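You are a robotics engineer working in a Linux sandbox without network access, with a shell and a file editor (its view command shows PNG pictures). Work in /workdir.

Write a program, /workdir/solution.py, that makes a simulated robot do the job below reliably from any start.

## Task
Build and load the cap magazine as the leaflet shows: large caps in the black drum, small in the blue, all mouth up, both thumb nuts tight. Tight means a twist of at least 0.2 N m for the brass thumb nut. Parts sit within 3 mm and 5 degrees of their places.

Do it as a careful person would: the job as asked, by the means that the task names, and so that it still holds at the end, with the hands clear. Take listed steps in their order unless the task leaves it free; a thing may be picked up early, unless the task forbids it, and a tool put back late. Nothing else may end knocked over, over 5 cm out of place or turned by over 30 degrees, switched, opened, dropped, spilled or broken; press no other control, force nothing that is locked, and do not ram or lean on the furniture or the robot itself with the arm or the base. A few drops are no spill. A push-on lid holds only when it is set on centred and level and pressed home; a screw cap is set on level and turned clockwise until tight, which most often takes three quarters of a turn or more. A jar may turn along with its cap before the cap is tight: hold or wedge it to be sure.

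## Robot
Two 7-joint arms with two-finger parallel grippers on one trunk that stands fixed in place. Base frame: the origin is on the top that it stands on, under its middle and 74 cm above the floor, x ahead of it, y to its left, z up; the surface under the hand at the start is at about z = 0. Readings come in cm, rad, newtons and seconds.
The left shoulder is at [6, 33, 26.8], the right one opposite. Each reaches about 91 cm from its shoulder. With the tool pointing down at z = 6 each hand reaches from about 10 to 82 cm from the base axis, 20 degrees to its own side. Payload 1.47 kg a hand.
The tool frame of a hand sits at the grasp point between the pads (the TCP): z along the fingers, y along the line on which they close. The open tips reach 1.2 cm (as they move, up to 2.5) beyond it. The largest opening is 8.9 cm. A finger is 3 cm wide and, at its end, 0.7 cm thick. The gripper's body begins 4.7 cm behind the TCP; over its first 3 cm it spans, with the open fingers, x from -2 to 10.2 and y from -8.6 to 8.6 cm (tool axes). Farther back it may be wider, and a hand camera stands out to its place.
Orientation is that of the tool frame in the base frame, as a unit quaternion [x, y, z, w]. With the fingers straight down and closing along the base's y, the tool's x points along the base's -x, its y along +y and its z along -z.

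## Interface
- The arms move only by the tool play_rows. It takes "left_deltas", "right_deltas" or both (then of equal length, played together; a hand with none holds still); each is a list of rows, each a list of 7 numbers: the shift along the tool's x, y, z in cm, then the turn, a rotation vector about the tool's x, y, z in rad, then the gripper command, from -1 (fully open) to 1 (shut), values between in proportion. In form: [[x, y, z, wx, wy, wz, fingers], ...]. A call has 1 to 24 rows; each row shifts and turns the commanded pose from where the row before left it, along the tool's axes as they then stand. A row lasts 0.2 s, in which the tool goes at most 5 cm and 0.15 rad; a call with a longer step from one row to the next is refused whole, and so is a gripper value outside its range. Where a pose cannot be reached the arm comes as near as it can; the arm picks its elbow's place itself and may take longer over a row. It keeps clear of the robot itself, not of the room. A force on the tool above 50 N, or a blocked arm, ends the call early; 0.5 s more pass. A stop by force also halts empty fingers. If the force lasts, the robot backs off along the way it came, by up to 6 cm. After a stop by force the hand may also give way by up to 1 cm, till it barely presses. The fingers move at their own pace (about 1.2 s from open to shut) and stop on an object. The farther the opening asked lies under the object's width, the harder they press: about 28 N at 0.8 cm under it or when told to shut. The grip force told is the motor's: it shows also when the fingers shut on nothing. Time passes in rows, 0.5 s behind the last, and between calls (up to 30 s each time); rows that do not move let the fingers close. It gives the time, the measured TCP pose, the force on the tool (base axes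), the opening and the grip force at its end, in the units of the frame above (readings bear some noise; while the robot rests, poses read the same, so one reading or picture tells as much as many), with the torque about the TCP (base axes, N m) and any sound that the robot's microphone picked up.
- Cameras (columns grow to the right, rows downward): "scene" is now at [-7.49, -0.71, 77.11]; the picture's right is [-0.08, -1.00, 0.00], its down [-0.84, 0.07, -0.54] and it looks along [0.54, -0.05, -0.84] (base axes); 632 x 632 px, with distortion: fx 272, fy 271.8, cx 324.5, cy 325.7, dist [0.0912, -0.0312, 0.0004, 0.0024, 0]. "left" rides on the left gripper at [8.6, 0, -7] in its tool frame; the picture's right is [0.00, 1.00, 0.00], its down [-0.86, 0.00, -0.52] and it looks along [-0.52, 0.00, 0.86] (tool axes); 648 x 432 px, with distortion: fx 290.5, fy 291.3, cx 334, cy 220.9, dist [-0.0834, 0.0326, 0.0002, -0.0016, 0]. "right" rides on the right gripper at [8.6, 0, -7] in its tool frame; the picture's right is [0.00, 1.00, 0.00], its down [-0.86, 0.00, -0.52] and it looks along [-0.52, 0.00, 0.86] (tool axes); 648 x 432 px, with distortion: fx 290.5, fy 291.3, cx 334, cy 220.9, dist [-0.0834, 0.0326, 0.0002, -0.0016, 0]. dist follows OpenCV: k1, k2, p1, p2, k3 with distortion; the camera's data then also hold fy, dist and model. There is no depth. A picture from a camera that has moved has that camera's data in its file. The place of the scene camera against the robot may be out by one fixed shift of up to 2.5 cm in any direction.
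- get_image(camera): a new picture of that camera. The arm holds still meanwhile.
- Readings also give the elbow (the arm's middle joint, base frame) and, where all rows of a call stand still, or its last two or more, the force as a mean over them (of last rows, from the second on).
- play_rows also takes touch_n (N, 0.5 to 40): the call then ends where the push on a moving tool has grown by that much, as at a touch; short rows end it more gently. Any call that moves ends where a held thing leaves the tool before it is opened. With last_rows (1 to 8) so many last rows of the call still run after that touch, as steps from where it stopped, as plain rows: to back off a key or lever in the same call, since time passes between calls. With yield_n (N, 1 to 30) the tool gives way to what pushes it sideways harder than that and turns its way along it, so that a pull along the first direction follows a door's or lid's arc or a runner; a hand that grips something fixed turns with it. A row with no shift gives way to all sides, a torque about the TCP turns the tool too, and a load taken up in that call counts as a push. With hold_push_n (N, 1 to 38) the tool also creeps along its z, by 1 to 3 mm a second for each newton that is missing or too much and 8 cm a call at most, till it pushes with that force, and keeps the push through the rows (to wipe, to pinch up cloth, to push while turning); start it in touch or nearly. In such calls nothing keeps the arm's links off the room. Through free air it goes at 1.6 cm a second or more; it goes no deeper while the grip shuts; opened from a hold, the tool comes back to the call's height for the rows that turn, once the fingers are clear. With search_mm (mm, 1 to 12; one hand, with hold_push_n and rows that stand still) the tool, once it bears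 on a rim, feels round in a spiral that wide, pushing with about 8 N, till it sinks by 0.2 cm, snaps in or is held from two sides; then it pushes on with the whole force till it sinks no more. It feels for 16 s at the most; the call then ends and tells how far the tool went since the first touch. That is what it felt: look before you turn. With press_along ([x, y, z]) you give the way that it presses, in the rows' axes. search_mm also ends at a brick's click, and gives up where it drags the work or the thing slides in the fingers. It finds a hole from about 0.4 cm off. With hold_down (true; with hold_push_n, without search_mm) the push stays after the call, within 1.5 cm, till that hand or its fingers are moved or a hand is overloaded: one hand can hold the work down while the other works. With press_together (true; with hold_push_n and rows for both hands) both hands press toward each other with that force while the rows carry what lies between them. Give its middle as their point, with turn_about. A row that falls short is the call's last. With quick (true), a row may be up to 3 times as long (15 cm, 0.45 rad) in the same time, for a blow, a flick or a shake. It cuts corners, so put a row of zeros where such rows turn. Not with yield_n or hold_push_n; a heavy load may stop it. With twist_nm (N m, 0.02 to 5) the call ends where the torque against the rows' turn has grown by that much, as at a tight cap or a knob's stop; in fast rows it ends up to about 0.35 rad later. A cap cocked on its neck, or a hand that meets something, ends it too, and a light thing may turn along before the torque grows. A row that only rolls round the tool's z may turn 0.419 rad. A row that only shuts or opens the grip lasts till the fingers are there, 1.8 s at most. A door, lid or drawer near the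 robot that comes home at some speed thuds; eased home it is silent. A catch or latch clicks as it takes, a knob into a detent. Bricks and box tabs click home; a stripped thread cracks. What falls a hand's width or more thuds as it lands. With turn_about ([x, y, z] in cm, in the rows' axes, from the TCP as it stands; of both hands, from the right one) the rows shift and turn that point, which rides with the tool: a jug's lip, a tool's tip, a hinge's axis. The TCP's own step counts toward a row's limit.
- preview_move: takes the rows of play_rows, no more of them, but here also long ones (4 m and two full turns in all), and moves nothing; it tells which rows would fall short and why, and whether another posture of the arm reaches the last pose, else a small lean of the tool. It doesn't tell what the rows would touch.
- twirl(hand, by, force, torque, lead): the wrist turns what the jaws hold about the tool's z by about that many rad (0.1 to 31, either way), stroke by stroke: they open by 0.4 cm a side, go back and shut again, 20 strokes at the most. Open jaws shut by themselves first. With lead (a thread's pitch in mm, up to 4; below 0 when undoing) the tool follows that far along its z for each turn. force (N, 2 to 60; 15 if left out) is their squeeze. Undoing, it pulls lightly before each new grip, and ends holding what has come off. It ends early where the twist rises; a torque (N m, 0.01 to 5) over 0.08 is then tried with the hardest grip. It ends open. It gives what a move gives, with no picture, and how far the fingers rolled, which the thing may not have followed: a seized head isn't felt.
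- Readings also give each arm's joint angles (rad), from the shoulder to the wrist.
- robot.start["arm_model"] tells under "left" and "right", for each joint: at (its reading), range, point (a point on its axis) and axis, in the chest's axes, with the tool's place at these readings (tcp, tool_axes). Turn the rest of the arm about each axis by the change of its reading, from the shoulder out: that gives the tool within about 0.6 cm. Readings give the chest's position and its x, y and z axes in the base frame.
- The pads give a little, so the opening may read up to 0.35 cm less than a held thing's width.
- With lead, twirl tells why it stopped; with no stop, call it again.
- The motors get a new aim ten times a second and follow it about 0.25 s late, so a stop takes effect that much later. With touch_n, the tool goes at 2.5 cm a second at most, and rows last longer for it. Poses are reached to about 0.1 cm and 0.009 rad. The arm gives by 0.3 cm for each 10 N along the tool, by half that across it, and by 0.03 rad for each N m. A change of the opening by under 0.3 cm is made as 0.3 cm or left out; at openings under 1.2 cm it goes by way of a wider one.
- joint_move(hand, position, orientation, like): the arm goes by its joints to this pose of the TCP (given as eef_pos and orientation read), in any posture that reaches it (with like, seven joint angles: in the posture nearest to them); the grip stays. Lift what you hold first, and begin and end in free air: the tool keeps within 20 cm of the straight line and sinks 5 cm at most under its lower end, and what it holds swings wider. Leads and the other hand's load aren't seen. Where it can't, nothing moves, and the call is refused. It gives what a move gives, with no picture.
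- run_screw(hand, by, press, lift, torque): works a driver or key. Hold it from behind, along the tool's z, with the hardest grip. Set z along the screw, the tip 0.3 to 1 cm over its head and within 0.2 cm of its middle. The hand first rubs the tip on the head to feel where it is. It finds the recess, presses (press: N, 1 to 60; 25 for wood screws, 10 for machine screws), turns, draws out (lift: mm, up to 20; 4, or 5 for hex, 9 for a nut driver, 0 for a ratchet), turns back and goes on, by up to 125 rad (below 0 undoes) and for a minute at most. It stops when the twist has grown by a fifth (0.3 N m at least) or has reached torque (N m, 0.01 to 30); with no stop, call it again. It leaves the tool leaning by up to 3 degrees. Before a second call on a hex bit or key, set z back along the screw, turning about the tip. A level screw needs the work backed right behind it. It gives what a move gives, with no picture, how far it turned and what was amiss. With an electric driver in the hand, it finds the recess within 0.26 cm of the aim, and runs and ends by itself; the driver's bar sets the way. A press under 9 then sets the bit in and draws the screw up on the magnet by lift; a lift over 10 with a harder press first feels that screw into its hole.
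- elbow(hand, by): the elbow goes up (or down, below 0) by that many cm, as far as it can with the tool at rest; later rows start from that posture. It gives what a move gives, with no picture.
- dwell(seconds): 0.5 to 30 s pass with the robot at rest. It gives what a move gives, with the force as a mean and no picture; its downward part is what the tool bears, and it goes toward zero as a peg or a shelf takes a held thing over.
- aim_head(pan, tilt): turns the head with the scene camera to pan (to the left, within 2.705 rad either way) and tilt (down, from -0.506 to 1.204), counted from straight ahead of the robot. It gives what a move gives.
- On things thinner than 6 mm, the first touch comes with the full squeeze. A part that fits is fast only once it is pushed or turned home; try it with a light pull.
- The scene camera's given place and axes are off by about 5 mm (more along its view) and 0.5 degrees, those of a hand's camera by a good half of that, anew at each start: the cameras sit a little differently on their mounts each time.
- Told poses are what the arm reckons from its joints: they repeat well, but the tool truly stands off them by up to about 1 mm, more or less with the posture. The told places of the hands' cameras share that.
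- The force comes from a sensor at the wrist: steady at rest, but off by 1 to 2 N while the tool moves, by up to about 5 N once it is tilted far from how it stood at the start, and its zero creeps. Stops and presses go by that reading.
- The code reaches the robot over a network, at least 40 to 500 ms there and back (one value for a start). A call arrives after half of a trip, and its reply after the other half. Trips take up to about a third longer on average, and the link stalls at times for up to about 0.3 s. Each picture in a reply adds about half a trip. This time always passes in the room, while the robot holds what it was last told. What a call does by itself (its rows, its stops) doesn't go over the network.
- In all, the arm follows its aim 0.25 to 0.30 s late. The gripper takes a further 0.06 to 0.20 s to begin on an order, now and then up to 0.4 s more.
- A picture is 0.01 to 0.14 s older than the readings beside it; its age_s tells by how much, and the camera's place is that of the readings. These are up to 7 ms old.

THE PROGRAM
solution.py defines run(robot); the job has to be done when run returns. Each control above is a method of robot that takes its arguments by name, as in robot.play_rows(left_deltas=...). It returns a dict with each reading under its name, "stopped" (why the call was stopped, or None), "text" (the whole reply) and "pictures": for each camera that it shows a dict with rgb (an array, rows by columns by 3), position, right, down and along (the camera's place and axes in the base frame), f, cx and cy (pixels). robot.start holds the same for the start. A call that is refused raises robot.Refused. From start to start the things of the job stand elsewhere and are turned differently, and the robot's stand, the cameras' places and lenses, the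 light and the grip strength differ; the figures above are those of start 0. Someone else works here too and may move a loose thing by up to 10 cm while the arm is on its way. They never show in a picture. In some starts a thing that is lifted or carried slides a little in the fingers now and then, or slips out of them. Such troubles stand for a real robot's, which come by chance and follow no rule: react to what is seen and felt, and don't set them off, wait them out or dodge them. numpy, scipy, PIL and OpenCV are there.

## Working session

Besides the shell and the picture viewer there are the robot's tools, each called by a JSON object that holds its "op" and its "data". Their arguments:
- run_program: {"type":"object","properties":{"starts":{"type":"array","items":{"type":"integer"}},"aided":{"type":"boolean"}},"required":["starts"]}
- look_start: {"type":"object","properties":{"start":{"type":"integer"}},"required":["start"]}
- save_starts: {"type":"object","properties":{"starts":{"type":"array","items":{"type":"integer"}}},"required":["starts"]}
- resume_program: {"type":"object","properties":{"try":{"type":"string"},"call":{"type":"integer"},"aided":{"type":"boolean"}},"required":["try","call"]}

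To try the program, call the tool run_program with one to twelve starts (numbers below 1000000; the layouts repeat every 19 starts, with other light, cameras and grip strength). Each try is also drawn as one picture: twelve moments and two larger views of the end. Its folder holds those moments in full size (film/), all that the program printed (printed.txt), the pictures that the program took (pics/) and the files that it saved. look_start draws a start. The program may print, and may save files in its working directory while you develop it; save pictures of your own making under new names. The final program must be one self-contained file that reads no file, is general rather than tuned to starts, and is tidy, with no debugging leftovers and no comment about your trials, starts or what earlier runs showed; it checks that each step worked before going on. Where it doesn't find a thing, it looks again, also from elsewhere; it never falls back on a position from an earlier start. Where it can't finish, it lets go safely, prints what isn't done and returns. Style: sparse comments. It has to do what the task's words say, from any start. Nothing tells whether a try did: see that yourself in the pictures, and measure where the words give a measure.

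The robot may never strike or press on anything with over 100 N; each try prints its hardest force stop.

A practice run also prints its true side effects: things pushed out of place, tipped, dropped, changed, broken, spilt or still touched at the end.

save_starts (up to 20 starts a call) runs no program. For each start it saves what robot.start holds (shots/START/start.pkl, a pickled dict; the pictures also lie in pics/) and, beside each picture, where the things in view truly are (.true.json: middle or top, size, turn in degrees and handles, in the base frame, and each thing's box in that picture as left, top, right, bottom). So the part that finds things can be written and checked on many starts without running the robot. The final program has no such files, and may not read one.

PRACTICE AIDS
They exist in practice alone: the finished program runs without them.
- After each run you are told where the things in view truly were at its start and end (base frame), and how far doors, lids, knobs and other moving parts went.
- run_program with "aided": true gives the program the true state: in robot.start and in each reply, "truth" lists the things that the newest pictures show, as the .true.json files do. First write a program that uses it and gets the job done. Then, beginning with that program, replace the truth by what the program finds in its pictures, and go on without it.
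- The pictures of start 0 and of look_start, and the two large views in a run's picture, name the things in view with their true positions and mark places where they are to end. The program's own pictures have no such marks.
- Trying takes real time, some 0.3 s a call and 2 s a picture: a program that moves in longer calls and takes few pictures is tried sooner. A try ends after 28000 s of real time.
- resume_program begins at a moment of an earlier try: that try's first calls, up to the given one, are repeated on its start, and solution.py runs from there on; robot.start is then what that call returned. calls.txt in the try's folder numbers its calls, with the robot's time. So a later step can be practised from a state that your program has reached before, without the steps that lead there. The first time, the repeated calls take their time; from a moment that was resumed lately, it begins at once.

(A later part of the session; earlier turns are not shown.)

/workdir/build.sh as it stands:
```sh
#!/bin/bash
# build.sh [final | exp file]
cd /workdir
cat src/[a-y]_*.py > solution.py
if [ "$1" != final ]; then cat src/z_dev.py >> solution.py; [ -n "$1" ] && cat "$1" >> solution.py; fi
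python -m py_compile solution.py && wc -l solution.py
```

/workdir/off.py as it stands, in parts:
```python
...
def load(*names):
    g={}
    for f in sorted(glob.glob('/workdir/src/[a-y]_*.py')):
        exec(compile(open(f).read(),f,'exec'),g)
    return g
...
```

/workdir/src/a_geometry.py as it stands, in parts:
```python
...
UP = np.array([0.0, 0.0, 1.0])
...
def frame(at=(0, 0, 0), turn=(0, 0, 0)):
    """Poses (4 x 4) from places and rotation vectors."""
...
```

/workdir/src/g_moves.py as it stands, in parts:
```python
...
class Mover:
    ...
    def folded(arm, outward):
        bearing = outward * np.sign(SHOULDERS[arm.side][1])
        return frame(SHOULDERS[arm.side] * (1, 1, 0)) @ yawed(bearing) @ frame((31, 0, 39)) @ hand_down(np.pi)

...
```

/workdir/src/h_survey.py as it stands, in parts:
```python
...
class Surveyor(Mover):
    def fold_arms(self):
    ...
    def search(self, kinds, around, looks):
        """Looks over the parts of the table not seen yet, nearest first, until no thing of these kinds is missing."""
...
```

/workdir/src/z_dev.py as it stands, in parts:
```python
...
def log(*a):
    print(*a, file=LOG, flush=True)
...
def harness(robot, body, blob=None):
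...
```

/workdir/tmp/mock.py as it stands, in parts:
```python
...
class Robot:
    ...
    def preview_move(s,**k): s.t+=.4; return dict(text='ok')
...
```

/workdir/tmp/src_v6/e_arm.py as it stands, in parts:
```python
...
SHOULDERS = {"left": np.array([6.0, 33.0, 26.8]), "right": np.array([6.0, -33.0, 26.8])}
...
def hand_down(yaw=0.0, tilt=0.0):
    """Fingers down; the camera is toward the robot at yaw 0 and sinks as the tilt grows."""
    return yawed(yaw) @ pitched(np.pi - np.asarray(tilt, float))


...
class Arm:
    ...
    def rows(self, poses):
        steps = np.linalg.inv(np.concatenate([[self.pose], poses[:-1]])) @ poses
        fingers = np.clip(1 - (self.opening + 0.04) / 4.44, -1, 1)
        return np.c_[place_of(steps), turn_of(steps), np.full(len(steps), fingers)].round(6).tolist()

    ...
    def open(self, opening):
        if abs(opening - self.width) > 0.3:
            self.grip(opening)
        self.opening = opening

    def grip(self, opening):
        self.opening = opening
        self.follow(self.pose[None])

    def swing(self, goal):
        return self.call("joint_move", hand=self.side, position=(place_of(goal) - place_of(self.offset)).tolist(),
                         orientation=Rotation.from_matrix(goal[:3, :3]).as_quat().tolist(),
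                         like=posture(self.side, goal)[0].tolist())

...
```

```bash
cd /workdir; grep -n "=== fill" runs/029_start69/log.txt | tail -2; awk '/=== fill small cap/{c++} c>=6' runs/029_start69/log.txt | cut -c1-260 | head -90
```

```text
394:=== fill small cap [ 26.88 -10.39   1.9 ] yaw -149.7 tilt 0.0
415:=== fill small cap [ 30.   -12.18   1.9 ] yaw -89.7 tilt 0.0
=== fill small cap [ 30.   -12.18   1.9 ] yaw -89.7 tilt 0.0
  plan small cap [  2.68 -24.54   0.8 ] ('right', np.float64(11.81), '[  3.02 -23.94   3.54] yaw -120.0 tilt 40.1', '')
[271] t=408.2 joint_move l n=0  [37.06 33.02 39.03] yaw 179.8 tilt 0.2 w=2.2 gf=0.0 F=[-0.3, 0.6, 0.0] q=[0.0, -0.5, -0.0, 2.1, -0.0, 1.6, -0.0]  
[272] t=410.2 joint_move l n=0  [20.01 60.62 39.02] yaw -116.8 tilt 0.3 w=2.2 gf=0.1 F=[-0.1, 0.5, 0.0] q=[-1.1, -0.5, -0.0, 2.1, 0.0, 1.6, 0.0]  
[273] t=413.2 joint_move r n=0  [ 36.98 -32.89  39.02] yaw -180.0 tilt 0.1 w=2.49 gf=0.0 F=[-0.2, 0.0, 0.6] q=[-0.0, -0.5, 0.0, 2.1, 0.0, 1.6, 0.0]  
[274] t=415.6 joint_move r n=0  [  4.77 -20.79   7.75] yaw -119.6 tilt 40.0 w=2.49 gf=0.0 F=[1.0, -0.6, 1.0] q=[1.3, -0.3, -0.0, 2.9, 0.2, 1.2, 0.2]  
[275] picture right
  absorb: [0, 0, 1, 2, 2, 0, 1] odd [] unseen 242
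  examine small cap [  2.6  -24.45   0.  ] yaw -0.0 tilt 0.0 0.75 moved 0.12 TRUE small weld cap d=[-0.   -0.05 -0.  ] dyaw 0.0 tilt 0
  plan small cap [  2.6  -24.45   0.8 ] ('right', np.float64(10.03), '[  2.95 -23.85   3.54] yaw -120.0 tilt 40.1', '')
[276] t=417.4 play_rows r n=2  [  3.61 -22.55   5.34] yaw -120.3 tilt 40.0 w=2.2 gf=0.0 F=[1.1, -0.7, 1.1] q=[1.4, -0.3, 0.0, 3.0, 0.2, 1.1, 0.2]  
[277] preview right hand would fall short: row 1 (row 1: the arm would meet the robot's body; short by 1.9 cm and 0.0 rad; no clear posture reaches the last pose from here)
  TROUBLE in take: the small cap is too near the robot
  plan small cap [  2.6  -24.45   0.8 ] ('right', np.float64(14.05), '[  2.95 -23.85   3.54] yaw -120.0 tilt 40.1', '')
[278] t=419.8 play_rows r n=2  [  4.72 -20.77   7.71] yaw -120.3 tilt 40.5 w=2.2 gf=0.0 F=[0.7, -0.8, 0.6] q=[1.3, -0.3, 0.0, 2.9, 0.2, 1.2, 0.2]  
[279] picture right
  absorb: [0, 0, 1, 2, 2, 0, 1] odd [] unseen 242
  examine small cap [  2.63 -24.4   -0.  ] yaw -0.0 tilt 0.0 0.74 moved 0.06 TRUE small weld cap d=[-0.03 -0.1   0.  ] dyaw 0.0 tilt 0
  plan small cap [  2.63 -24.4    0.8 ] ('right', np.float64(13.98), '[  2.98 -23.8    3.54] yaw -120.0 tilt 40.1', '')
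[280] t=421.8 play_rows r n=2  [  3.66 -22.55   5.23] yaw -119.7 tilt 40.0 w=2.2 gf=0.1 F=[0.8, -0.6, 0.9] q=[1.4, -0.3, 0.0, 3.0, 0.2, 1.1, 0.1]  
[281] preview right hand would fall short: row 1 (row 1: the arm would meet the robot's body; short by 1.8 cm and 0.0 rad; no clear posture reaches the last pose from here)
  TROUBLE in take: the small cap is too near the robot
  plan small cap [  2.63 -24.4    0.8 ] ('right', np.float64(15.21), '[  2.44 -24.07   3.57] yaw -60.0 tilt 31.5', '')
  TROUBLE in go: there is no free way
  plan small cap [  2.63 -24.4    0.8 ] ('right', np.float64(18.01), '[  2.98 -23.8    3.54] yaw -120.0 tilt 40.1', '')
[282] t=428.3 play_rows r n=2  [  4.81 -20.71   7.79] yaw -119.8 tilt 40.0 w=2.2 gf=0.0 F=[0.9, -1.0, 0.9] q=[1.3, -0.3, 0.0, 2.9, 0.2, 1.2, 0.2]  
[283] picture right
  absorb: [0, 0, 1, 2, 2, 0, 1] odd [] unseen 242
  examine small cap [  2.61 -24.45  -0.  ] yaw -0.0 tilt 0.0 0.74 moved 0.06 TRUE small weld cap d=[-0.01 -0.05  0.  ] dyaw 0.0 tilt 0
  plan small cap [  2.61 -24.45   0.8 ] ('right', np.float64(18.02), '[  2.96 -23.85   3.54] yaw -120.0 tilt 40.1', '')
[284] t=430.1 play_rows r n=2  [  3.56 -22.57   5.22] yaw -120.3 tilt 40.0 w=2.2 gf=0.1 F=[0.9, -0.6, 0.9] q=[1.3, -0.3, 0.0, 3.0, 0.2, 1.1, 0.1]  
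[285] preview right hand would fall short: row 1 (row 1: the arm would meet the robot's body; short by 1.8 cm and 0.0 rad; no clear posture reaches the last pose from here)
  TROUBLE in take: the small cap is too near the robot
  plan small cap [  2.61 -24.45   0.8 ] ('right', np.float64(18.52), '[  1.91 -24.45   3.54] yaw -0.0 tilt 40.1', '')
  TROUBLE in go: there is no free way
  plan small cap [  2.61 -24.45   0.8 ] ('right', np.float64(19.31), '[  2.42 -24.12   3.57] yaw -60.0 tilt 31.5', '')
  TROUBLE in go: there is no free way
  plan small cap [  2.61 -24.45   0.8 ] ('right', np.float64(22.05), '[  2.96 -23.85   3.54] yaw -120.0 tilt 40.1', '')
[286] t=441.7 play_rows r n=2  [  4.75 -20.72   7.77] yaw -119.8 tilt 40.1 w=2.2 gf=0.0 F=[0.8, -0.9, 1.0] q=[1.3, -0.3, 0.0, 2.9, 0.2, 1.2, 0.2]  
[287] picture right
  absorb: [0, 0, 1, 2, 2, 0, 1] odd [] unseen 242
  examine small cap [  2.59 -24.43  -0.  ] yaw -0.0 tilt 0.0 0.75 moved 0.03 TRUE small weld cap d=[ 0.01 -0.07  0.  ] dyaw 0.0 tilt 0
  plan small cap [  2.59 -24.43   0.8 ] ('right', np.float64(22.03), '[  2.94 -23.83   3.54] yaw -120.0 tilt 40.1', '')
[288] t=443.6 play_rows r n=2  [  3.64 -22.6    5.31] yaw -120.2 tilt 40.2 w=2.2 gf=0.0 F=[1.0, -0.6, 0.8] q=[1.3, -0.3, 0.0, 3.0, 0.2, 1.1, 0.1]  
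[289] preview right hand would fall short: row 1 (row 1: the arm would meet the robot's body; short by 1.8 cm and 0.0 rad; no clear posture reaches the last pose from here)
  TROUBLE in take: the small cap is too near the robot
  plan small cap [  2.59 -24.43   0.8 ] ('right', np.float64(22.52), '[  1.89 -24.43   3.54] yaw -0.0 tilt 40.1', '')
  TROUBLE in go: there is no free way
  plan small cap [  2.59 -24.43   0.8 ] ('right', np.float64(23.24), '[  2.4  -24.1    3.57] yaw -60.0 tilt 31.5', '')
  TROUBLE in go: there is no free way
  plan small cap [  2.59 -24.43   0.8 ] ('right', np.float64(26.06), '[  2.94 -23.83   3.54] yaw -120.0 tilt 40.1', '')
[290] t=456.1 play_rows r n=2  [  4.68 -20.68   7.67] yaw -119.8 tilt 40.0 w=2.2 gf=0.1 F=[0.6, -0.9, 0.7] q=[1.3, -0.3, 0.0, 2.9, 0.2, 1.2, 0.2]  
[291] picture right
  absorb: [0, 0, 1, 2, 2, 0, 1] odd [] unseen 242
  examine small cap [  2.61 -24.45  -0.  ] yaw -0.0 tilt 0.0 0.75 moved 0.03 TRUE small weld cap d=[-0.01 -0.05  0.  ] dyaw 0.0 tilt 0
  plan small cap [  2.61 -24.45   0.8 ] ('right', np.float64(26.02), '[  2.96 -23.85   3.54] yaw -120.0 tilt 40.1', '')
[292] t=458.0 play_rows r n=2  [  3.62 -22.57   5.31] yaw -120.2 tilt 40.4 w=2.2 gf=0.1 F=[0.9, -0.7, 1.0] q=[1.3, -0.3, 0.1, 3.0, 0.2, 1.1, 0.1]  
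[293] preview right hand would fall short: row 1 (row 1: the arm would meet the robot's body; short by 1.9 cm and 0.0 rad; no clear posture reaches the last pose from here)
  TROUBLE in take: the small cap is too near the robot
  plan small cap [  2.61 -24.45   0.8 ] ('right', np.float64(26.52), '[  1.91 -24.45   3.54] yaw -0.0 tilt 40.1', '')
  TROUBLE in go: there is no free way
  plan small cap [  2.61 -24.45   0.8 ] ('right', np.float64(27.31), '[  2.42 -24.12   3.57] yaw -60.0 tilt 31.5', '')
  TROUBLE in go: there is no free way
  plan small cap [  2.61 -24.45   0.8 ] ('right', np.float64(30.04), '[  2.96 -23.85   3.54] yaw -120.0 tilt 40.1', '')
[294] t=469.6 play_rows r n=2  [  4.73 -20.77   7.74] yaw -119.9 tilt 39.9 w=2.2 gf=0.0 F=[0.7, -0.9, 0.8] q=[1.3, -0.3, -0.0, 2.9, 0.2, 1.2, 0.2]  
[295] picture right
  absorb: [0, 0, 1, 2, 2, 0, 1] odd [] unseen 242
  examine small cap [  2.61 -24.46  -0.  ] yaw -0.0 tilt 0.0 0.74 moved 0.0 TRUE small weld cap d=[-0.01 -0.04  0.  ] dyaw 0.0 tilt 0
  plan small cap [  2.61 -24.46   0.8 ] ('right', np.float64(30.01), '[  2.96 -23.85   3.54] yaw -120.0 tilt 40.1', '')
[296] t=471.4 play_rows r n=2  [  3.69 -22.57   5.33] yaw -119.9 tilt 40.2 w=2.2 gf=0.0 F=[0.9, -0.9, 1.0] q=[1.4, -0.3, 0.0, 3.0, 0.2, 1.1, 0.2]  
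[297] preview right hand would fall short: row 1 (row 1: the arm would meet the robot's body; short by 1.9 cm and 0.0 rad; no clear posture reaches the last pose from here)
  TROUBLE in take: the small cap is too near the robot
  plan small cap [  2.61 -24.46   0.8 ] ('right', np.float64(30.52), '[  1.92 -24.46   3.54] yaw -0.0 tilt 40.1', '')
  TROUBLE in go: there is no free way
  plan small cap [  2.61 -24.46   0.8 ] ('right', np.float64(31.31), '[  2.42 -24.13   3.57] yaw -60.0 tilt 31.5', '')
  TROUBLE in go: there is no free way
  plan small cap [  2.61 -24.46   0.8 ] ('right', np.float64(34.04), '[  2.96 -23.85   3.54] yaw -120.0 tilt 40.1', '')
[298] t=483.5 play_rows r n=2  [  4.66 -20.8    7.74] yaw -120.1 tilt 40.1 w=2.2 gf=0.0 F=[0.9, -1.1, 0.6] q=[1.3, -0.3, 0.0, 2.9, 0.2, 1.2, 0.2]  
[299] picture right
  absorb: [0, 0, 1, 2, 2, 0, 1] odd [] unseen 242
  examine small cap [  2.61 -24.44  -0.  ] yaw -0.0 tilt 0.0 0.75 moved 0.01 TRUE small weld cap d=[-0.01 -0.06  0.  ] dyaw 0.0 tilt 0
  plan small cap [  2.61 -24.44   0.8 ] ('right', np.float64(34.02), '[  2.96 -23.84   3.54] yaw -120.0 tilt 40.1', '')
[300] t=485.5 play_rows r n=2  [  3.59 -22.52   5.24] yaw -119.9 tilt 40.2 w=2.2 gf=0.0 F=[0.8, -0.9, 1.1] q=[1.4, -0.3, 0.0, 3.0, 0.2, 1.1, 0.2]  
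[301] preview right hand would fall short: row 1 (row 1: the arm would meet the robot's body; short by 1.7 cm and 0.0 rad; no clear posture reaches the last pose from here)
  TROUBLE in take: the small cap is too near the robot
  plan small cap [  2.61 -24.44   0.8 ] ('right', np.float64(34.52), '[  1.92 -24.44   3.54] yaw -0.0 tilt 40.1', '')
  TROUBLE in go: there is no free way
  plan small cap [  2.61 -24.44   0.8 ] ('right', np.float64(35.28), '[  2.42 -24.11   3.57] yaw -60.0 tilt 31.5', '')
  TROUBLE in go: there is no free way
[302] t=499.8 joint_move r n=0  [ 36.95 -33.    38.98] yaw -179.9 tilt 0.3 w=2.2 gf=0.0 F=[0.2, 0.1, 0.2] q=[0.0, -0.5, -0.0, 2.1, 0.0, 1.6, -0.0]  
```

```bash
cd /workdir; grep -n -B3 -A22 "plan small cap \[  2" runs/020_start50/log.txt | cut -c1-240 | tail -50; cat tmp/m5.txt; tail -30 tmp/m4.txt
```

```text
373-[239] picture left
374-  confirm True ['TRUE small weld cap d=[-0.06 -0.1   0.  ] dyaw 0.0 tilt 1'] []
375-=== fill small cap [ 29.97 -12.11   1.9 ] yaw -90.2 tilt 0.0
376:  plan small cap [  2.47 -24.5    0.8 ] ('right', np.float64(24.26), '[  1.83 -23.39   3.13] yaw -60.0 tilt 31.5', 'RESCUE w 1.30')
377-[240] t=339.9 joint_move l n=0  [36.88 33.11 39.  ] yaw 179.9 tilt 0.3 w=2.21 gf=0.1 F=[0.2, -0.4, 0.3] q=[0.0, -0.5, -0.0, 2.1, 0.0, 1.6, -0.0]  
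378-[241] t=342.0 joint_move l n=0  [19.94 60.74 38.99] yaw -117.1 tilt 0.3 w=2.21 gf=0.0 F=[0.7, -0.3, 0.2] q=[-1.1, -0.5, -0.0, 2.1, 0.0, 1.6, -0.0]  
379-  TROUBLE in go: there is no free way
380:  plan small cap [  2.47 -24.5    0.8 ] ('right', np.float64(25.5), '[  2.47 -23.22   3.13] yaw -90.0 tilt 31.5', 'RESCUE w 1.30')
381-[242] t=350.8 joint_move r n=0  [ 37.12 -32.87  39.04] yaw -180.0 tilt 0.1 w=2.48 gf=0.2 F=[0.4, -0.3, 0.1] q=[0.0, -0.5, 0.0, 2.1, 0.0, 1.6, 0.0]  
382-[243] t=353.5 joint_move r n=0  [  2.59 -23.21   7.34] yaw -89.7 tilt 31.6 w=2.48 gf=0.1 F=[-0.2, 0.2, -1.0] q=[1.7, -0.5, 0.0, 3.0, 0.1, 1.2, 0.1]  
383-[244] picture right
384-  absorb: [0, 0, 1, 2, 2, 0, 1] odd [] unseen 352
385-  examine small cap [  2.61 -24.45   0.  ] yaw -0.0 tilt 0.0 0.76 moved 0.15 TRUE small weld cap d=[-0.01 -0.05 -0.  ] dyaw 0.0 tilt 0
386:  plan small cap [  2.61 -24.45   0.8 ] ('right', np.float64(24.97), '[  2.61 -23.17   3.13] yaw -90.0 tilt 31.5', 'RESCUE w 1.30')
387-[245] t=356.1 play_rows r n=2  [  2.7  -23.19   5.28] yaw -90.4 tilt 31.6 w=2.15 gf=0.0 F=[-0.2, 0.2, -1.0] q=[1.7, -0.4, 0.0, 3.0, 0.1, 1.1, 0.1]  
388-[246] preview every row is in reach
389-[247] t=358.6 play_rows r n=5 {'touch_n': 5} [  2.6  -23.26   3.1 ] yaw -89.8 tilt 31.5 w=2.21 gf=0.0 F=[-0.4, 0.0, -1.0] q=[1.7, -0.3, 0.1, 3.1, 0.1, 1.0, 0.1]  
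390-[248] t=360.1 play_rows r n=1  [  2.6  -23.26   3.1 ] yaw -89.8 tilt 31.5 w=1.25 gf=16.9 F=[-0.3, 0.3, -0.9] q=[1.7, -0.3, 0.1, 3.1, 0.1, 1.0, 0.1]  
391-[249] t=361.3 play_rows r n=3  [  2.62 -23.29   7.37] yaw -89.8 tilt 31.5 w=1.25 gf=17.6 F=[-0.3, 0.1, -1.2] q=[1.7, -0.6, 0.1, 3.0, 0.1, 1.2, 0.1]  
392-  free place 0.5496093688663917 [16.93 -0.03 -0.05] yaw -30.2 tilt 0.0
393-[250] t=365.7 play_rows r n=14  [17.59  1.01  7.37] yaw -120.1 tilt 31.4 w=1.25 gf=17.2 F=[0.2, 0.0, -0.8] q=[1.4, 0.3, -0.2, 2.1, 0.1, 1.3, 0.0]  
394-[251] t=367.4 play_rows r n=3 {'touch_n': 4} [17.62  1.    4.65] yaw -120.1 tilt 31.3 w=1.25 gf=16.7 F=[0.5, -0.2, -0.9] q=[1.4, 0.4, -0.2, 2.1, 0.2, 1.2, 0.0]  
395-[252] t=369.7 play_rows r n=8 {'touch_n': 3} [17.52  0.98  3.1 ] yaw -120.1 tilt 31.3 w=1.25 gf=16.5 F=[0.5, -0.3, -0.5] q=[1.4, 0.4, -0.2, 2.1, 0.2, 1.2, 0.0] STOP stopped in row 8 (right hand): the force on the tool changed by as much
396-[253] t=371.0 play_rows r n=1  [17.52  0.98  3.09] yaw -120.1 tilt 31.3 w=2.21 gf=0.0 F=[0.3, 0.1, -1.0] q=[1.4, 0.4, -0.2, 2.1, 0.2, 1.2, 0.0]  
397-[254] t=372.4 play_rows r n=4  [17.55  0.91  7.78] yaw -120.1 tilt 31.3 w=2.21 gf=0.2 F=[0.2, -0.2, -1.1] q=[1.4, 0.3, -0.2, 2.1, 0.1, 1.3, 0.1]  
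398-[255] picture right
399-  absorb: [0, 0, 1, 2, 2, 0, 1] odd [] unseen 347
400-  plan small cap [16.88 -0.04  0.8 ] ('right', np.float64(1.27), '[17.09  0.08  3.41] yaw -150.0 tilt 11.5', '')
401-[256] t=375.4 play_rows r n=8  [17.13  0.14  7.62] yaw -149.8 tilt 11.8 w=2.21 gf=0.1 F=[0.5, 0.0, -0.3] q=[1.4, -0.0, -0.2, 2.5, 0.2, 0.8, 0.5]  
402-[257] picture right
403-  absorb: [0, 0, 1, 2, 2, 0, 1] odd [] unseen 346
404-  examine small cap [16.93 -0.04  0.  ] yaw -0.0 tilt 0.0 0.78 moved 0.05 TRUE small weld cap d=[-0.03 -0.06 -0.  ] dyaw 0.0 tilt 0
405-  plan small cap [16.93 -0.04  0.8 ] ('right', np.float64(1.17), '[17.14  0.08  3.41] yaw -150.0 tilt 11.5', '')
406-[258] t=378.2 joint_move r n=0  [16.94 -0.08  4.89] yaw -60.0 tilt 0.1 w=2.21 gf=0.1 F=[0.1, -0.2, 0.0] q=[1.4, -0.0, -0.1, 2.7, -0.0, 0.5, -0.8]  
407-[259] preview every row is in reach
408-[260] t=379.8 play_rows r n=4 {'touch_n': 5} [16.98 -0.06  3.21] yaw -60.1 tilt 0.3 w=2.48 gf=0.1 F=[0.5, -0.3, 0.2] q=[1.4, 0.0, -0.1, 2.7, 0.0, 0.4, -0.9]  
5 OK   t=943 think=33 calls=427 takes=27 rescues=6 slant=2.2 maxcost=10.1 {} [] drops 5
6 OK   t=859 think=36 calls=396 takes=26 rescues=7 slant=2.2 maxcost=10.2 {} [] drops 4
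7 OK   t=963 think=43 calls=440 takes=26 rescues=5 slant=2.2 maxcost=13.4 {} [] drops 5
8 OK   t=1054 think=55 calls=506 takes=32 rescues=10 slant=2.0 maxcost=13.1 {'there is no place to look from': 1} [] drops 6
17 OK   t=1012 think=63 calls=475 takes=31 rescues=9 slant=2.2 maxcost=14.0 {} [] drops 5
18 FAIL ['large cap'] t=197 think=110 calls=126 takes=8 rescues=0 slant=0.0 maxcost=2.5 {'there is no way to take a large cap': 18} [] drops 1
t=509 take small cap [ 35.51 -39.33   0.65] right cost 9.3 tilt 0 RESCUE 1.3
t=534 take small cap [49.38 18.93  0.65] right cost 1.0 tilt 62 RESCUE 1.3
t=566 take small cap [43.38 19.03  0.8 ] right cost 0.1 tilt 0 
t=583 take small cap [ 25.86 -15.05   0.65] right cost 9.3 tilt 11 RESCUE 1.3
t=604 take small cap [49.33 15.93  0.65] right cost 1.0 tilt 62 RESCUE 1.3
t=635 take small cap [46.43 21.98  0.8 ] right cost 0.2 tilt 0 
   DROP small cap [39.43 11.82  0.65]
   trouble: the held thing left the tool
t=652 take small cap [39.43 11.82  0.65] right cost 11.6 tilt 0 RESCUE 1.6
t=672 take small cap [49.38 18.93  0.65] right cost 1.0 tilt 62 RESCUE 1.3
t=704 take small cap [43.38 19.03  0.8 ] right cost 0.1 tilt 0 
   trouble: there is no way to take a small cap
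   trouble: there is no way to take a small cap
   trouble: there is no way to take a small cap
   trouble: there is no way to take a small cap
   trouble: there is no way to take a small cap
   trouble: there is no way to take a small cap
   trouble: there is no way to take a small cap
   trouble: there is no way to take a small cap
   trouble: there is no way to take a small cap
   trouble: there is no way to take a small cap
   trouble: there is no way to take a small cap
   trouble: there is no way to take a small cap
   trouble: there is no way to take a small cap
   trouble: there is no way to take a small cap
   trouble: there is no way to take a small cap
   trouble: there is no way to take a small cap
   trouble: there is no way to take a small cap
   trouble: there is no way to take a small cap
4 FAIL ['small cap'] t=719 think=175 calls=465 takes=32 rescues=12 slant=0.0 maxcost=11.8 {'the large cap has left the fingers': 1, 'the small cap has left the fingers': 1, 'there is no way to take a small cap': 18} [] drops 9
```

```bash
cd /workdir; cat tmp/e_probe2.py; ls runs/025*; head -c 3000 runs/025*/printed.txt; ls tmp | tr '\n' ' '
```

```text
def body(job):
    R = job.robot; L, Rt = job.arms
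    job.fold_arms()
    probes = []
    def probe(arm, tag, centre, bearing, z, tilt, off, far, near):
        out = np.array([np.cos(bearing), np.sin(bearing), 0])
        turn = hand_down(bearing + np.pi + off + np.pi * (tilt < 0), tilt)
        P = np.array([frame(centre + r * out + z * UP) @ turn for r in (far, near)])
        try: t = R.r.preview_move(**{arm.side + '_deltas': arm.rows(P)})['text']
        except R.Refused as e: t = 'refused ' + str(e)
        probes.append((arm.side, tag, bearing, z, tilt, off, near, P, t))
    for arm, other, s in ((Rt, L, -1), (L, Rt, 1)):
        col = SHOULDERS[arm.side] * (1, 1, 0)
        other.swing(job.folded(other, 1.1))
        for bearing in (0.0, 1.6 * s, -1.0 * s) if arm is Rt else (-0.4,):
            for tilt in (0.4, 0.55, 0.7, -0.7, -0.85, -1.08):
                out = np.array([np.cos(bearing), np.sin(bearing), 0])
                if tilt in (0.4, -0.7):
                    try:
                        arm.swing(frame(col + 31 * out + 39 * UP) @ hand_down(bearing + np.pi))
                        arm.swing(frame(col + 20 * out + 16 * UP) @ hand_down(bearing + np.pi + np.pi * (tilt < 0) * .85, 0.5 * np.sign(tilt)))
                        arm.grip(3.6)
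                    except Refusal as e: log('no swing', e)
                for z in (2.5, 3.5, 5, 6.5, 8, 10, 13):
                    for off in (0.0, -0.5, 0.5) if z in (3.5, 8) else (0.0,):
                        probe(arm, 'own', col, bearing, z, tilt, off, 19, 6)
        arm.swing(frame(col + (31, 0, 39)) @ hand_down(np.pi))
        arm.swing(frame((24, 0, 16)) @ hand_down(np.pi, 0.5)); arm.grip(2.5)
        for tilt in (0.2, 0.4, 0.55, 0.7):
            for z in (3.5, 5, 6.5, 8, 10, 13):
                for off in (0.0, -0.5, 0.5) if z in (3.5, 8) else (0.0,):
                    probe(arm, 'mast', np.array([0, 1.3, 0]), 0.0, z, tilt, off, 22, 5)
        arm.swing(job.folded(arm, 0.0)); other.swing(job.folded(other, 0.0))
        pickle.dump(probes, open('probes.pkl', 'wb'))
    job.active = None
def run(robot):
    harness(robot, body)
calls.txt
film
film.png
log.txt
pics
printed.txt
probes.pkl
solution.py
Not mounted: all parts. Last trouble: .
t 176.2 troubles {}
a.png age.py all0.png all1.png b.png c1.py cal_002_start5.npy cal_003_start5.npy cv.py d87.py dbg.py dbg2.py det.py det2.py dk.py dk2.py drift.py drop_body.py e_all.py e_big.py e_drop.py e_elbow.py e_fast.py e_hand.py e_probe.py e_probe2.py e_res.py e_survey.py ed1.py ed2.py ed3.py el.py fb.py feat.npy feat.py fk.py h.py hb.py hb2.py ho.py kn.py l1.py layouts.pkl lean1.py lean2.py lean3.py lean4.py lean5.py leans.pkl ln.py ln2.py ly.py m0.txt m1.py m1.txt m2.py m2.txt m4.txt m5.txt mk.sh mk_layouts.py mk_layouts2.py mk_resume.py mock.py mock_all.txt mock_nut.txt n1.py n2.py o0 o1 o1.txt o2 o2.txt ob.py ov.py pk.py pr.py pr2.py pr3.py prof reg.py reg2.py res.py rf.py scr.py selfc.py shape.py src_v1 src_v2 src_v3 src_v4 src_v5 src_v6 tilt.py turns.py v1.py v2.py 
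```

```bash
cd /workdir; grep -h "fall short" runs/0[12]*/log.txt | cut -c1-200 | sed 's/\[[0-9]*\]//' | sort | uniq -c | sort -rn | head -20; grep -l "fall short" runs/0[12]*/log.txt
```

```text
      3  preview right hand would fall short: row 1 (row 1: the arm would meet the robot's body; short by 1.9 cm and 0.0 rad; no clear posture reaches the last pose from here)
      3  preview right hand would fall short: row 1 (row 1: the arm would meet the robot's body; short by 1.8 cm and 0.0 rad; no clear posture reaches the last pose from here)
      1  preview right hand would fall short: row 1 (row 1: the arm would meet the robot's body; short by 1.7 cm and 0.0 rad; no clear posture reaches the last pose from here)
runs/029_start69/log.txt
```

```bash
cd /workdir; cat tmp/pr3.py; python - <<'E'
import pickle,re,numpy as np
P=pickle.load(open('/workdir/runs/025_start1/probes.pkl','rb')) if __import__('os').path.exists('/workdir/runs/025_start1/probes.pkl') else None
import glob
P=pickle.load(open(glob.glob('/workdir/runs/025*/probes.pkl')[0],'rb'))
from collections import defaultdict
T=defaultdict(dict)
for side,tag,b,z,tilt,off,near,PP,t in P:
    m=re.search(r'row 2: ([^;]*); short by ([\d.]+)',t)
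    if off: continue
    if 'row 1:' in t: v='  r1 '
    elif m: v='%4.1f%s'%(near+float(m.group(2)),'b' if 'body' in m.group(1) else 'r')
    else: v=' ok  '
    T[(side,tag,round(b,1),tilt)][z]=v
for k,v in T.items(): print(k,' '.join(v.values()))
E
```

```text
import sys,re; sys.path.insert(0,'/workdir')
from off import *
P=pickle.load(open('runs/014_start5/probes.pkl','rb'))
class R: start=pickle.load(open('shots/5/start.pkl','rb'))
A={h:Arm(R,h,{}) for h in SHOULDERS}
rows=[]
for side,T,path,oq,text,n in P:
    o='left' if side=='right' else 'right'
    C=COLUMNS[:3] if o=='left' else COLUMNS[3:]
    upper=np.array([(x,y,0,0,0,r+2,z-r-1,z+r+1) for x,y,z,r in A[o].balls(oq,OPEN) if r>1.5])
    w=2.2 if side=='left' else 8.8
    B=A[side].balls(path[-1],w); nh=len(hand_balls(w))
    hb=hand_balls(w)
    groups={'fing':B[:nh][hb[:,2]>-4.9],'hand':B[:nh][(hb[:,2]<=-4.9)&(hb[:,2]>-16)],'link7':B[:nh][hb[:,2]<=-16],'wrist':B[nh:]}
    why='ok' if 'every' in text else 'body' if 'body' in text else 'other'
    m=re.search(r'short by ([\d.]+) cm',text)
    rows.append((why,side,[[clearance(g[None],ob,20)[0] for g in groups.values()] for ob in (C[:2],C[2:],upper)],float(m.group(1)) if m else 0,clearance(B[None],MAST,20)[0]))
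print('low column | shoulder | upper arm  (fingers hand link7 wrist)')
for why in ('body','other','ok'):
    for r in sorted([r for r in rows if r[0]==why],key=lambda r:np.min(r[2]))[:26 if why!='ok' else 14]:
        print(f'{why:5}',r[1][0],r[3],*[np.array(x).round(1) for x in r[2][:2]],np.round(np.min(r[2][2]),1),'mast %.1f'%r[4])
('right', 'own', 0.0, 0.4)  9.9b 10.4r 10.6r 10.6b 10.6b 10.6b  9.5b
('right', 'own', 0.0, 0.55)  9.7b 10.2b 10.9b 10.9b 10.9b 10.9b  9.8b
('right', 'own', 0.0, 0.7)  9.7b 10.5b 11.0b 11.0b 11.0b 10.9b  9.9b
('right', 'own', 0.0, -0.7) 10.6b 10.6b 11.0b 11.0b 11.0b 10.9b 10.6b
('right', 'own', 0.0, -0.85)  9.6b 10.7b 11.1b 11.1b 11.1b 10.6b 10.1b
('right', 'own', 0.0, -1.08) 10.1b 11.1b 11.1b 11.1b 11.1b 10.5b 10.1b
('right', 'own', -1.6, 0.4)  8.6b 10.1r 10.1r  9.1b  9.1r  9.1b  8.8b
('right', 'own', -1.6, 0.55)  8.0b  8.6b  9.4b  9.4b  9.4b  9.4b  9.1b
('right', 'own', -1.6, 0.7)  8.0b  8.8b  9.5b  9.5b  9.5b  9.5b  9.3b
('right', 'own', -1.6, -0.7)  9.8b  9.8b  9.8b  9.7b 10.1b  9.8b 10.6b
('right', 'own', -1.6, -0.85)  8.3b  9.4b  9.7b  9.7b  9.7b  9.4b  9.4b
('right', 'own', -1.6, -1.08)  8.7b  9.8b  9.8b  9.8b  9.8b  9.8b  9.5b
('right', 'own', 1.0, 0.4)  9.0b 10.1r 10.1r 10.1b 10.1b 10.1b  9.0b
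('right', 'own', 1.0, 0.55)  9.0b  9.7b 10.3b 10.3b 10.3b 10.3b  9.1b
('right', 'own', 1.0, 0.7)  9.1b  9.9b 10.5b 10.5b 10.5b 10.3b  9.3b
('right', 'own', 1.0, -0.7)  9.8b  9.9b 10.5b 10.5b 10.5b 10.4b 10.6b
('right', 'own', 1.0, -0.85)  9.1b 10.3b 10.6b 10.6b 10.6b 10.1b  9.4b
('right', 'own', 1.0, -1.08)  9.7b 10.6b 10.6b 10.6b 10.6b  9.9b  9.4b
('right', 'mast', 0.0, 0.2)  7.1b  7.4b  7.4b  5.4b  5.4b  ok  
('right', 'mast', 0.0, 0.4)  7.4b  7.8b  7.8b  5.8b  5.8b  ok  
('right', 'mast', 0.0, 0.55)  7.5b  8.1b  7.5b  6.1b  6.1b  ok  
('right', 'mast', 0.0, 0.7)  7.9b  8.2b  7.4b  6.2b  6.2b  ok  
('left', 'own', -0.4, 0.4)  9.9b 10.4r 10.6r 10.6b 10.6b 10.6b  9.4b
('left', 'own', -0.4, 0.55)  9.5b 10.2b 10.9b 10.9b 10.9b 10.9b  9.7b
('left', 'own', -0.4, 0.7)  9.5b 10.3b 11.0b 11.0b 11.0b 10.9b  9.8b
('left', 'own', -0.4, -0.7) 10.4b 10.4b 10.9b 10.9b 10.9b 10.7b 10.7b
('left', 'own', -0.4, -0.85)  9.6b 10.7b 11.0b 11.0b 11.4b 13.6b 13.3b
('left', 'own', -0.4, -1.08) 10.1b 11.1b 11.1b 11.1b 11.1b 10.3b  9.9b
('left', 'mast', 0.0, 0.2)  7.1b  7.5b  7.5b  5.4b  5.4b  ok  
('left', 'mast', 0.0, 0.4)  7.4b  7.9b  7.8b  5.8b  5.8b  ok  
('left', 'mast', 0.0, 0.55)  7.7b  8.1b  7.5b  6.1b  6.1b  ok  
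('left', 'mast', 0.0, 0.7)  8.1b  8.3b  7.3b  6.2b  6.2b  ok  
```

```bash
cd /workdir; python - <<'E'
import pickle,re,numpy as np,glob
P=pickle.load(open(glob.glob('/workdir/runs/025*/probes.pkl')[0],'rb'))
from collections import defaultdict
T=defaultdict(dict)
for side,tag,b,z,tilt,off,near,PP,t in P:
    m=re.search(r'row 2: ([^;]*); short by ([\d.]+)',t)
    if z not in (3.5,8) or side=='left' or tag=='mast': continue
    if 'row 1:' in t: v='  r1 '
    elif m: v='%4.1f%s'%(near+float(m.group(2)),'b' if 'body' in m.group(1) else 'r')
    else: v=' ok  '
    T[(side,tag,round(b,1),tilt)][(z,off)]=v
for k,v in T.items(): print(k,' '.join(v[kk] for kk in sorted(v)))
E
cat > tmp/e_probe3.py <<'E'
def body(job):
    R = job.robot; L, Rt = job.arms
    job.fold_arms()
    probes = []
    def probe(arm, tag, centre, bearing, z, tilt, off, far, near):
        out = np.array([np.cos(bearing), np.sin(bearing), 0])
        turn = hand_down(bearing + np.pi + off + np.pi * (tilt < 0), tilt)
        P = np.array([frame(centre + r * out + z * UP) @ turn for r in (far, near)])
        try: t = R.r.preview_move(**{arm.side + '_deltas': arm.rows(P)})['text']
        except R.Refused as e: t = 'refused ' + str(e)
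        probes.append((arm.side, tag, bearing, z, tilt, off, near, P, t, arm.width))
    arm, other = Rt, L
    col = SHOULDERS[arm.side] * (1, 1, 0)
    other.swing(job.folded(other, 1.1))
    for bearing, width in ((1.9, 2.2), (0.6, 2.2), (0.6, 3.6), (1.3, 2.2), (-0.8, 2.2)):
        out = np.array([np.cos(bearing), np.sin(bearing), 0])
        try:
            b = min(bearing, 1.0)
            arm.swing(frame(col + 31 * np.array([np.cos(b), np.sin(b), 0]) + 39 * UP) @ hand_down(b + np.pi))
            arm.swing(frame(col + 15 * out + 10 * UP) @ hand_down(bearing + np.pi - 0.4 * (bearing > 1.5), 0.6))
        except Refusal as e: log('no swing', e)
        arm.grip(width)
        for tilt in (0.55, 0.7, 0.85):
            for z in (3.0, 3.5, 5.5):
                for off in (0.0, -0.45, -0.9, -1.3, 0.45, 0.9, 1.3):
                    probe(arm, 'own', col, bearing, z, tilt, off, 14, 6)
        pickle.dump(probes, open('probes.pkl', 'wb'))
    job.active = None
def run(robot):
    harness(robot, body)
E
./build.sh tmp/e_probe3.py
```

```text
('right', 'own', 0.0, 0.4) 11.2r 10.4r 11.2r 11.7b 10.6b 11.7b
('right', 'own', 0.0, 0.55) 11.3b 10.2b 11.3b 12.0b 10.9b 12.0b
('right', 'own', 0.0, 0.7) 11.6b 10.5b 11.6b 12.1b 11.0b 12.1b
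('right', 'own', 0.0, -0.7) 11.4b 10.6b 11.5b 12.1b 11.0b 12.1b
('right', 'own', 0.0, -0.85) 12.0b 10.7b 11.8b 12.2b 11.1b 12.1b
('right', 'own', 0.0, -1.08) 12.2b 11.1b 12.2b 12.2b 11.1b 12.2b
('right', 'own', -1.6, 0.4)  9.2b 10.1r 11.0r  9.8b  9.1r 10.1b
('right', 'own', -1.6, 0.55)  9.4b  8.6b  9.7b  9.9b  9.4b 10.2b
('right', 'own', -1.6, 0.7)  9.5b  8.8b  9.8b 10.1b  9.5b 10.3b
('right', 'own', -1.6, -0.7)  9.9b  9.8b  9.9b 10.3b 10.1b 10.4b
('right', 'own', -1.6, -0.85) 10.1r  9.4b 10.2b 10.2b  9.7b 10.4b
('right', 'own', -1.6, -1.08) 10.2b  9.8b 10.5b 10.2b  9.8b 10.5b
('right', 'own', 1.0, 0.4) 11.0r 10.1r 11.0r 11.0b 10.1b 10.6b
('right', 'own', 1.0, 0.55) 10.6b  9.7b 10.1b 11.1b 10.3b 10.7b
('right', 'own', 1.0, 0.7) 10.9b  9.9b 10.3b 11.3b 10.5b 11.0b
('right', 'own', 1.0, -0.7) 10.9b  9.9b 10.4b 11.3b 10.5b 11.0b
('right', 'own', 1.0, -0.85) 11.3b 10.3b 10.7b 11.4b 10.6b 11.0b
('right', 'own', 1.0, -1.08) 11.4b 10.6b 11.1b 11.4b 10.6b 11.1b
2034 solution.py
```

{"op": "run_program", "data": {"starts": [47], "aided": true}}

```text
start 47: the program ran to its end; ended at 59 s after 333 calls; force stops 0; side effects: none; picture: runs/030_start47/film.png
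truly, at the start (base frame, cm): black drum middle [70.1, -7.3, 1.3], turned -122.0 degrees; large weld cap middle [82.9, 14.6, 1.0], turned 111.0 degrees; large weld cap middle [64.1, -18.8, 1.0], turned -112.0 degrees; large weld cap middle [51.5, 23.6, 1.0], turned 19.0 degrees; large weld cap middle [83.4, 8.4, 1.0], turned 86.0 degrees; large weld cap middle [63.2, 8.9, 1.0], turned 108.0 degrees; large weld cap middle [58.8, 14.2, 1.0], turned -89.0 degrees; blue drum middle [25.7, -15.0, 1.3], turned 77.0 degrees; small weld cap middle [66.2, 17.5, 0.8], turned -98.0 degrees; small weld cap middle [32.9, 20.5, 0.8], turned 78.0 degrees; small weld cap middle [44.4, 8.4, 0.8], turned -47.0 degrees; small weld cap middle [39.5, 15.6, 0.8], turned 152.0 degrees; small weld cap middle [47.8, 8.6, 0.8], turned 41.0 degrees; clear cover middle [46.2, -12.6, 1.6], turned -9.0 degrees; brass thumb nut middle [33.0, 28.2, 0.9], turned 62.0 degrees; brass thumb nut middle [20.9, 21.8, 0.9], turned -170.0 degrees
truly, at the end (base frame, cm): black drum middle [70.1, -7.3, 1.3], turned -122.0 degrees; large weld cap middle [82.9, 14.6, 1.0], turned 111.0 degrees; large weld cap middle [64.1, -18.8, 1.0], turned -112.0 degrees; large weld cap middle [51.5, 23.6, 1.0], turned 19.0 degrees; large weld cap middle [83.4, 8.4, 1.0], turned 86.0 degrees; large weld cap middle [63.2, 8.9, 1.0], turned 108.0 degrees; large weld cap middle [58.8, 14.2, 1.0], turned -89.0 degrees; blue drum middle [25.7, -15.0, 1.3], turned 77.0 degrees; small weld cap middle [66.2, 17.5, 0.8], turned -98.0 degrees; small weld cap middle [32.9, 20.5, 0.8], turned 78.0 degrees; small weld cap middle [44.4, 8.4, 0.8], turned -47.0 degrees; small weld cap middle [39.5, 15.6, 0.8], turned 152.0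 degrees; small weld cap middle [47.8, 8.6, 0.8], turned 41.0 degrees; small weld cap middle [16.7, 0.8, 0.8], turned -76.0 degrees; clear cover middle [46.2, -12.6, 1.6], turned -9.0 degrees; brass thumb nut middle [33.0, 28.2, 0.9], turned 62.0 degrees
Not done: nothing is mounted. Last trouble: []
t 54.2 troubles {}
```

```bash
cd /workdir; python - <<'E'
import pickle,re,numpy as np,glob
P=pickle.load(open(glob.glob('/workdir/runs/030*/probes.pkl')[0],'rb'))
from collections import defaultdict
T=defaultdict(dict)
for side,tag,b,z,tilt,off,near,PP,t,w in P:
    m=re.search(r'row 2: ([^;]*); short by ([\d.]+)',t)
    if 'row 1:' in t: v='  r1 '
    elif m: v='%4.1f%s'%(near+float(m.group(2)),'b' if 'body' in m.group(1) else 'r')
    else: v=' ok  '
    T[(round(b,1),round(w,1),tilt,z)][off]=v
for k,v in T.items(): print(k,' '.join(v[kk] for kk in sorted(v)))
E
cat off.py | head -30
```

```text
(1.9, 2.2, 0.55, 3.0) 12.0b  9.8b  9.1b  9.4b  9.9b 11.1b 13.4b
(1.9, 2.2, 0.55, 3.5) 11.9b 10.0b  9.5b  9.6b 10.1b 11.1b 13.4b
(1.9, 2.2, 0.55, 5.5) 11.5b 10.8b 10.4b 10.5b 10.6b 11.1b 13.3b
(1.9, 2.2, 0.7, 3.0) 11.3b  9.9b  9.3b   r1    r1    r1    r1 
(1.9, 2.2, 0.7, 3.5) 11.3b 10.3b  9.8b   r1    r1    r1    r1 
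(1.9, 2.2, 0.7, 5.5) 11.1b 10.9b 10.5b   r1    r1    r1    r1 
(1.9, 2.2, 0.85, 3.0) 10.9b 10.1b  9.6b   r1    r1    r1    r1 
(1.9, 2.2, 0.85, 3.5) 10.9b 10.6b 10.2b   r1    r1    r1    r1 
(1.9, 2.2, 0.85, 5.5) 10.9b 10.9b 10.6b   r1    r1    r1    r1 
(0.6, 2.2, 0.55, 3.0) 13.4b 10.6b 10.4b  9.7b 10.0b 10.5b 12.1b
(0.6, 2.2, 0.55, 3.5) 13.4b 10.8b 10.6b 10.0b 10.4b 10.8b 12.1b
(0.6, 2.2, 0.55, 5.5) 13.0b 11.0b 11.3b 10.7b 11.1b 11.3b 11.8b
(0.6, 2.2, 0.7, 3.0) 12.9b 10.6b 10.5b  9.9b 10.3b 10.6b 11.6b
(0.6, 2.2, 0.7, 3.5) 12.9b 10.9b 10.9b 10.4b 10.6b 10.9b 11.6b
(0.6, 2.2, 0.7, 5.5) 12.9b 11.0b 11.4b 11.0b 11.3b 11.3b 11.5b
(0.6, 2.2, 0.85, 3.0) 12.6b 10.6b 10.7b 10.1b 10.5b 10.8b 10.9b
(0.6, 2.2, 0.85, 3.5) 12.5b 11.0b 11.2b 10.7b 11.1b 11.1b 11.0b
(0.6, 2.2, 0.85, 5.5) 12.5b 11.1b 11.5b 11.1b 11.4b 11.4b 11.0b
(0.6, 3.6, 0.55, 3.0) 13.6b 11.1b 10.6b  9.6b 10.1b 11.0b 12.5b
(0.6, 3.6, 0.55, 3.5) 13.6b 11.3b 10.9b 10.0b 10.5b 11.1b 12.5b
(0.6, 3.6, 0.55, 5.5) 13.0b 11.6b 11.5b 10.6b 11.3b 11.8b 12.0b
(0.6, 3.6, 0.7, 3.0) 13.3b 11.1b 10.8b  9.7b 10.3b 11.0b 11.8b
(0.6, 3.6, 0.7, 3.5) 13.3b 11.4b 11.1b 10.2b 10.8b 11.4b 11.8b
(0.6, 3.6, 0.7, 5.5) 13.0b 11.6b 11.6b 10.9b 11.4b 11.8b 11.6b
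(0.6, 3.6, 0.85, 3.0) 12.8b 11.3b 10.9b 10.0b 10.5b 11.3b 11.4b
(0.6, 3.6, 0.85, 3.5) 12.8b 11.5b 11.5b 10.6b 11.1b 11.6b 11.6b
(0.6, 3.6, 0.85, 5.5) 12.8b 11.8b 11.7b 11.0b 11.5b 11.9b 11.8b
(1.3, 2.2, 0.55, 3.0) 12.5b 10.0b  9.3b  8.8b  8.9b  9.6b 11.8r
(1.3, 2.2, 0.55, 3.5) 12.5b 10.0b  9.6b  9.0b  9.1b  9.6b 11.8b
(1.3, 2.2, 0.55, 5.5) 12.3b 10.0b 10.3b  9.9b 10.0b 10.1b 11.6r
(1.3, 2.2, 0.7, 3.0) 12.1b  9.5b  9.4b  8.9b  9.0b  9.5b 11.5b
(1.3, 2.2, 0.7, 3.5) 12.1b  9.8b  9.8b  9.2b  9.4b  9.8b 11.5b
(1.3, 2.2, 0.7, 5.5) 12.1b 10.0b 10.4b 10.0b 10.1b 10.3b 11.5b
(1.3, 2.2, 0.85, 3.0) 11.9b  9.6b  9.6b  9.1b  9.2b   r1    r1 
(1.3, 2.2, 0.85, 3.5) 11.9b  9.9b 10.1b  9.6b  9.9b   r1    r1 
(1.3, 2.2, 0.85, 5.5) 11.9b 10.0b 10.4b 10.1b 10.2b   r1  11.3b
(-0.8, 2.2, 0.55, 3.0) 12.0r 10.1b  9.8b  9.5b 10.0b 10.5b 13.1b
(-0.8, 2.2, 0.55, 3.5) 11.9r 10.4b 10.0b  9.8b 10.4b 10.5b 13.1b
(-0.8, 2.2, 0.55, 5.5) 11.8r 10.9b 10.9b 10.5b 11.0b 10.8b 12.8b
(-0.8, 2.2, 0.7, 3.0) 11.1b 10.3b  9.9b  9.6b 10.1b 10.4b 12.8b
(-0.8, 2.2, 0.7, 3.5) 11.1b 10.6b 10.3b 10.0b 10.5b 10.6b 12.8b
(-0.8, 2.2, 0.7, 5.5) 11.1b 11.0b 11.0b 10.7b 11.1b 10.8b 12.8b
(-0.8, 2.2, 0.85, 3.0) 10.5b 10.4b 10.1b  9.9b 10.4b 10.4b 12.4b
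(-0.8, 2.2, 0.85, 3.5) 10.6b 10.9b 10.7b 10.4b 10.9b 10.8b 12.4b
(-0.8, 2.2, 0.85, 5.5) 10.8b 11.1b 11.1b 10.9b 11.2b 10.9b 12.4b
# offline helpers
import sys, glob, json, pickle, numpy as np, cv2, time
def load(*names):
    g={}
    for f in sorted(glob.glob('/workdir/src/[a-y]_*.py')):
        exec(compile(open(f).read(),f,'exec'),g)
    return g
globals().update({k:v for k,v in load().items() if not k.startswith('__')})
def pic(f):
    d=json.load(open(f[:-4]+'.json')); d['rgb']=cv2.imread(f)[:,:,::-1].copy(); return d
def truth(f): return json.load(open(f[:-4]+'.true.json'))['things']
def image(v): return np.clip(np.exp(v.colour)-8,0,255).astype(np.uint8)[:,:,::-1].copy()
def crop(v,items,half=None,size=300,gain=1.0,text=''):
    """items: list of (pose,outlines,colour)"""
    uv=v.project(np.vstack([carried(items[0][0],o) for o in items[0][1]])); c=(uv.min(0)+uv.max(0))/2
    half=half or np.ptp(uv,axis=0).max()*.65+4; s=size/2/half
    M=np.array([[s,0,size/2-s*c[0]],[0,s,size/2-s*c[1]]])
    im=image(v).astype(np.float32); im*=(.7+.3*v.open)[...,None]
    im=cv2.warpAffine(np.clip(255*(im/255)**(1/gain),0,255).astype(np.uint8),M,(size,size),flags=cv2.INTER_CUBIC)
    for T,outs,col in items:
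        p,n=v.contour(T,outs)
        for q in (v.project(carried(T,p))-c)*s+size/2:
            if abs(q).max()<5000: cv2.circle(im,tuple(int(x) for x in (q*8).round()),8,col,-1,cv2.LINE_AA,3)
    for i,t in enumerate(text.split('\n')): cv2.putText(im,t,(3,13+14*i),0,.42,(255,255,255),3); cv2.putText(im,t,(3,13+14*i),0,.42,(0,0,0),1)
    return im
def sheet(ims,cols,out='/workdir/tmp/a.png'):
    ims=list(ims); H=max(i.shape[0] for i in ims);W=max(i.shape[1] for i in ims)
    ims=[cv2.copyMakeBorder(i,0,H-i.shape[0],0,W-i.shape[1],0) for i in ims]
    while len(ims)%cols: ims.append(ims[0]*0)
    cv2.imwrite(out,np.vstack([np.hstack(ims[i:i+cols]) for i in range(0,len(ims),cols)]))
```

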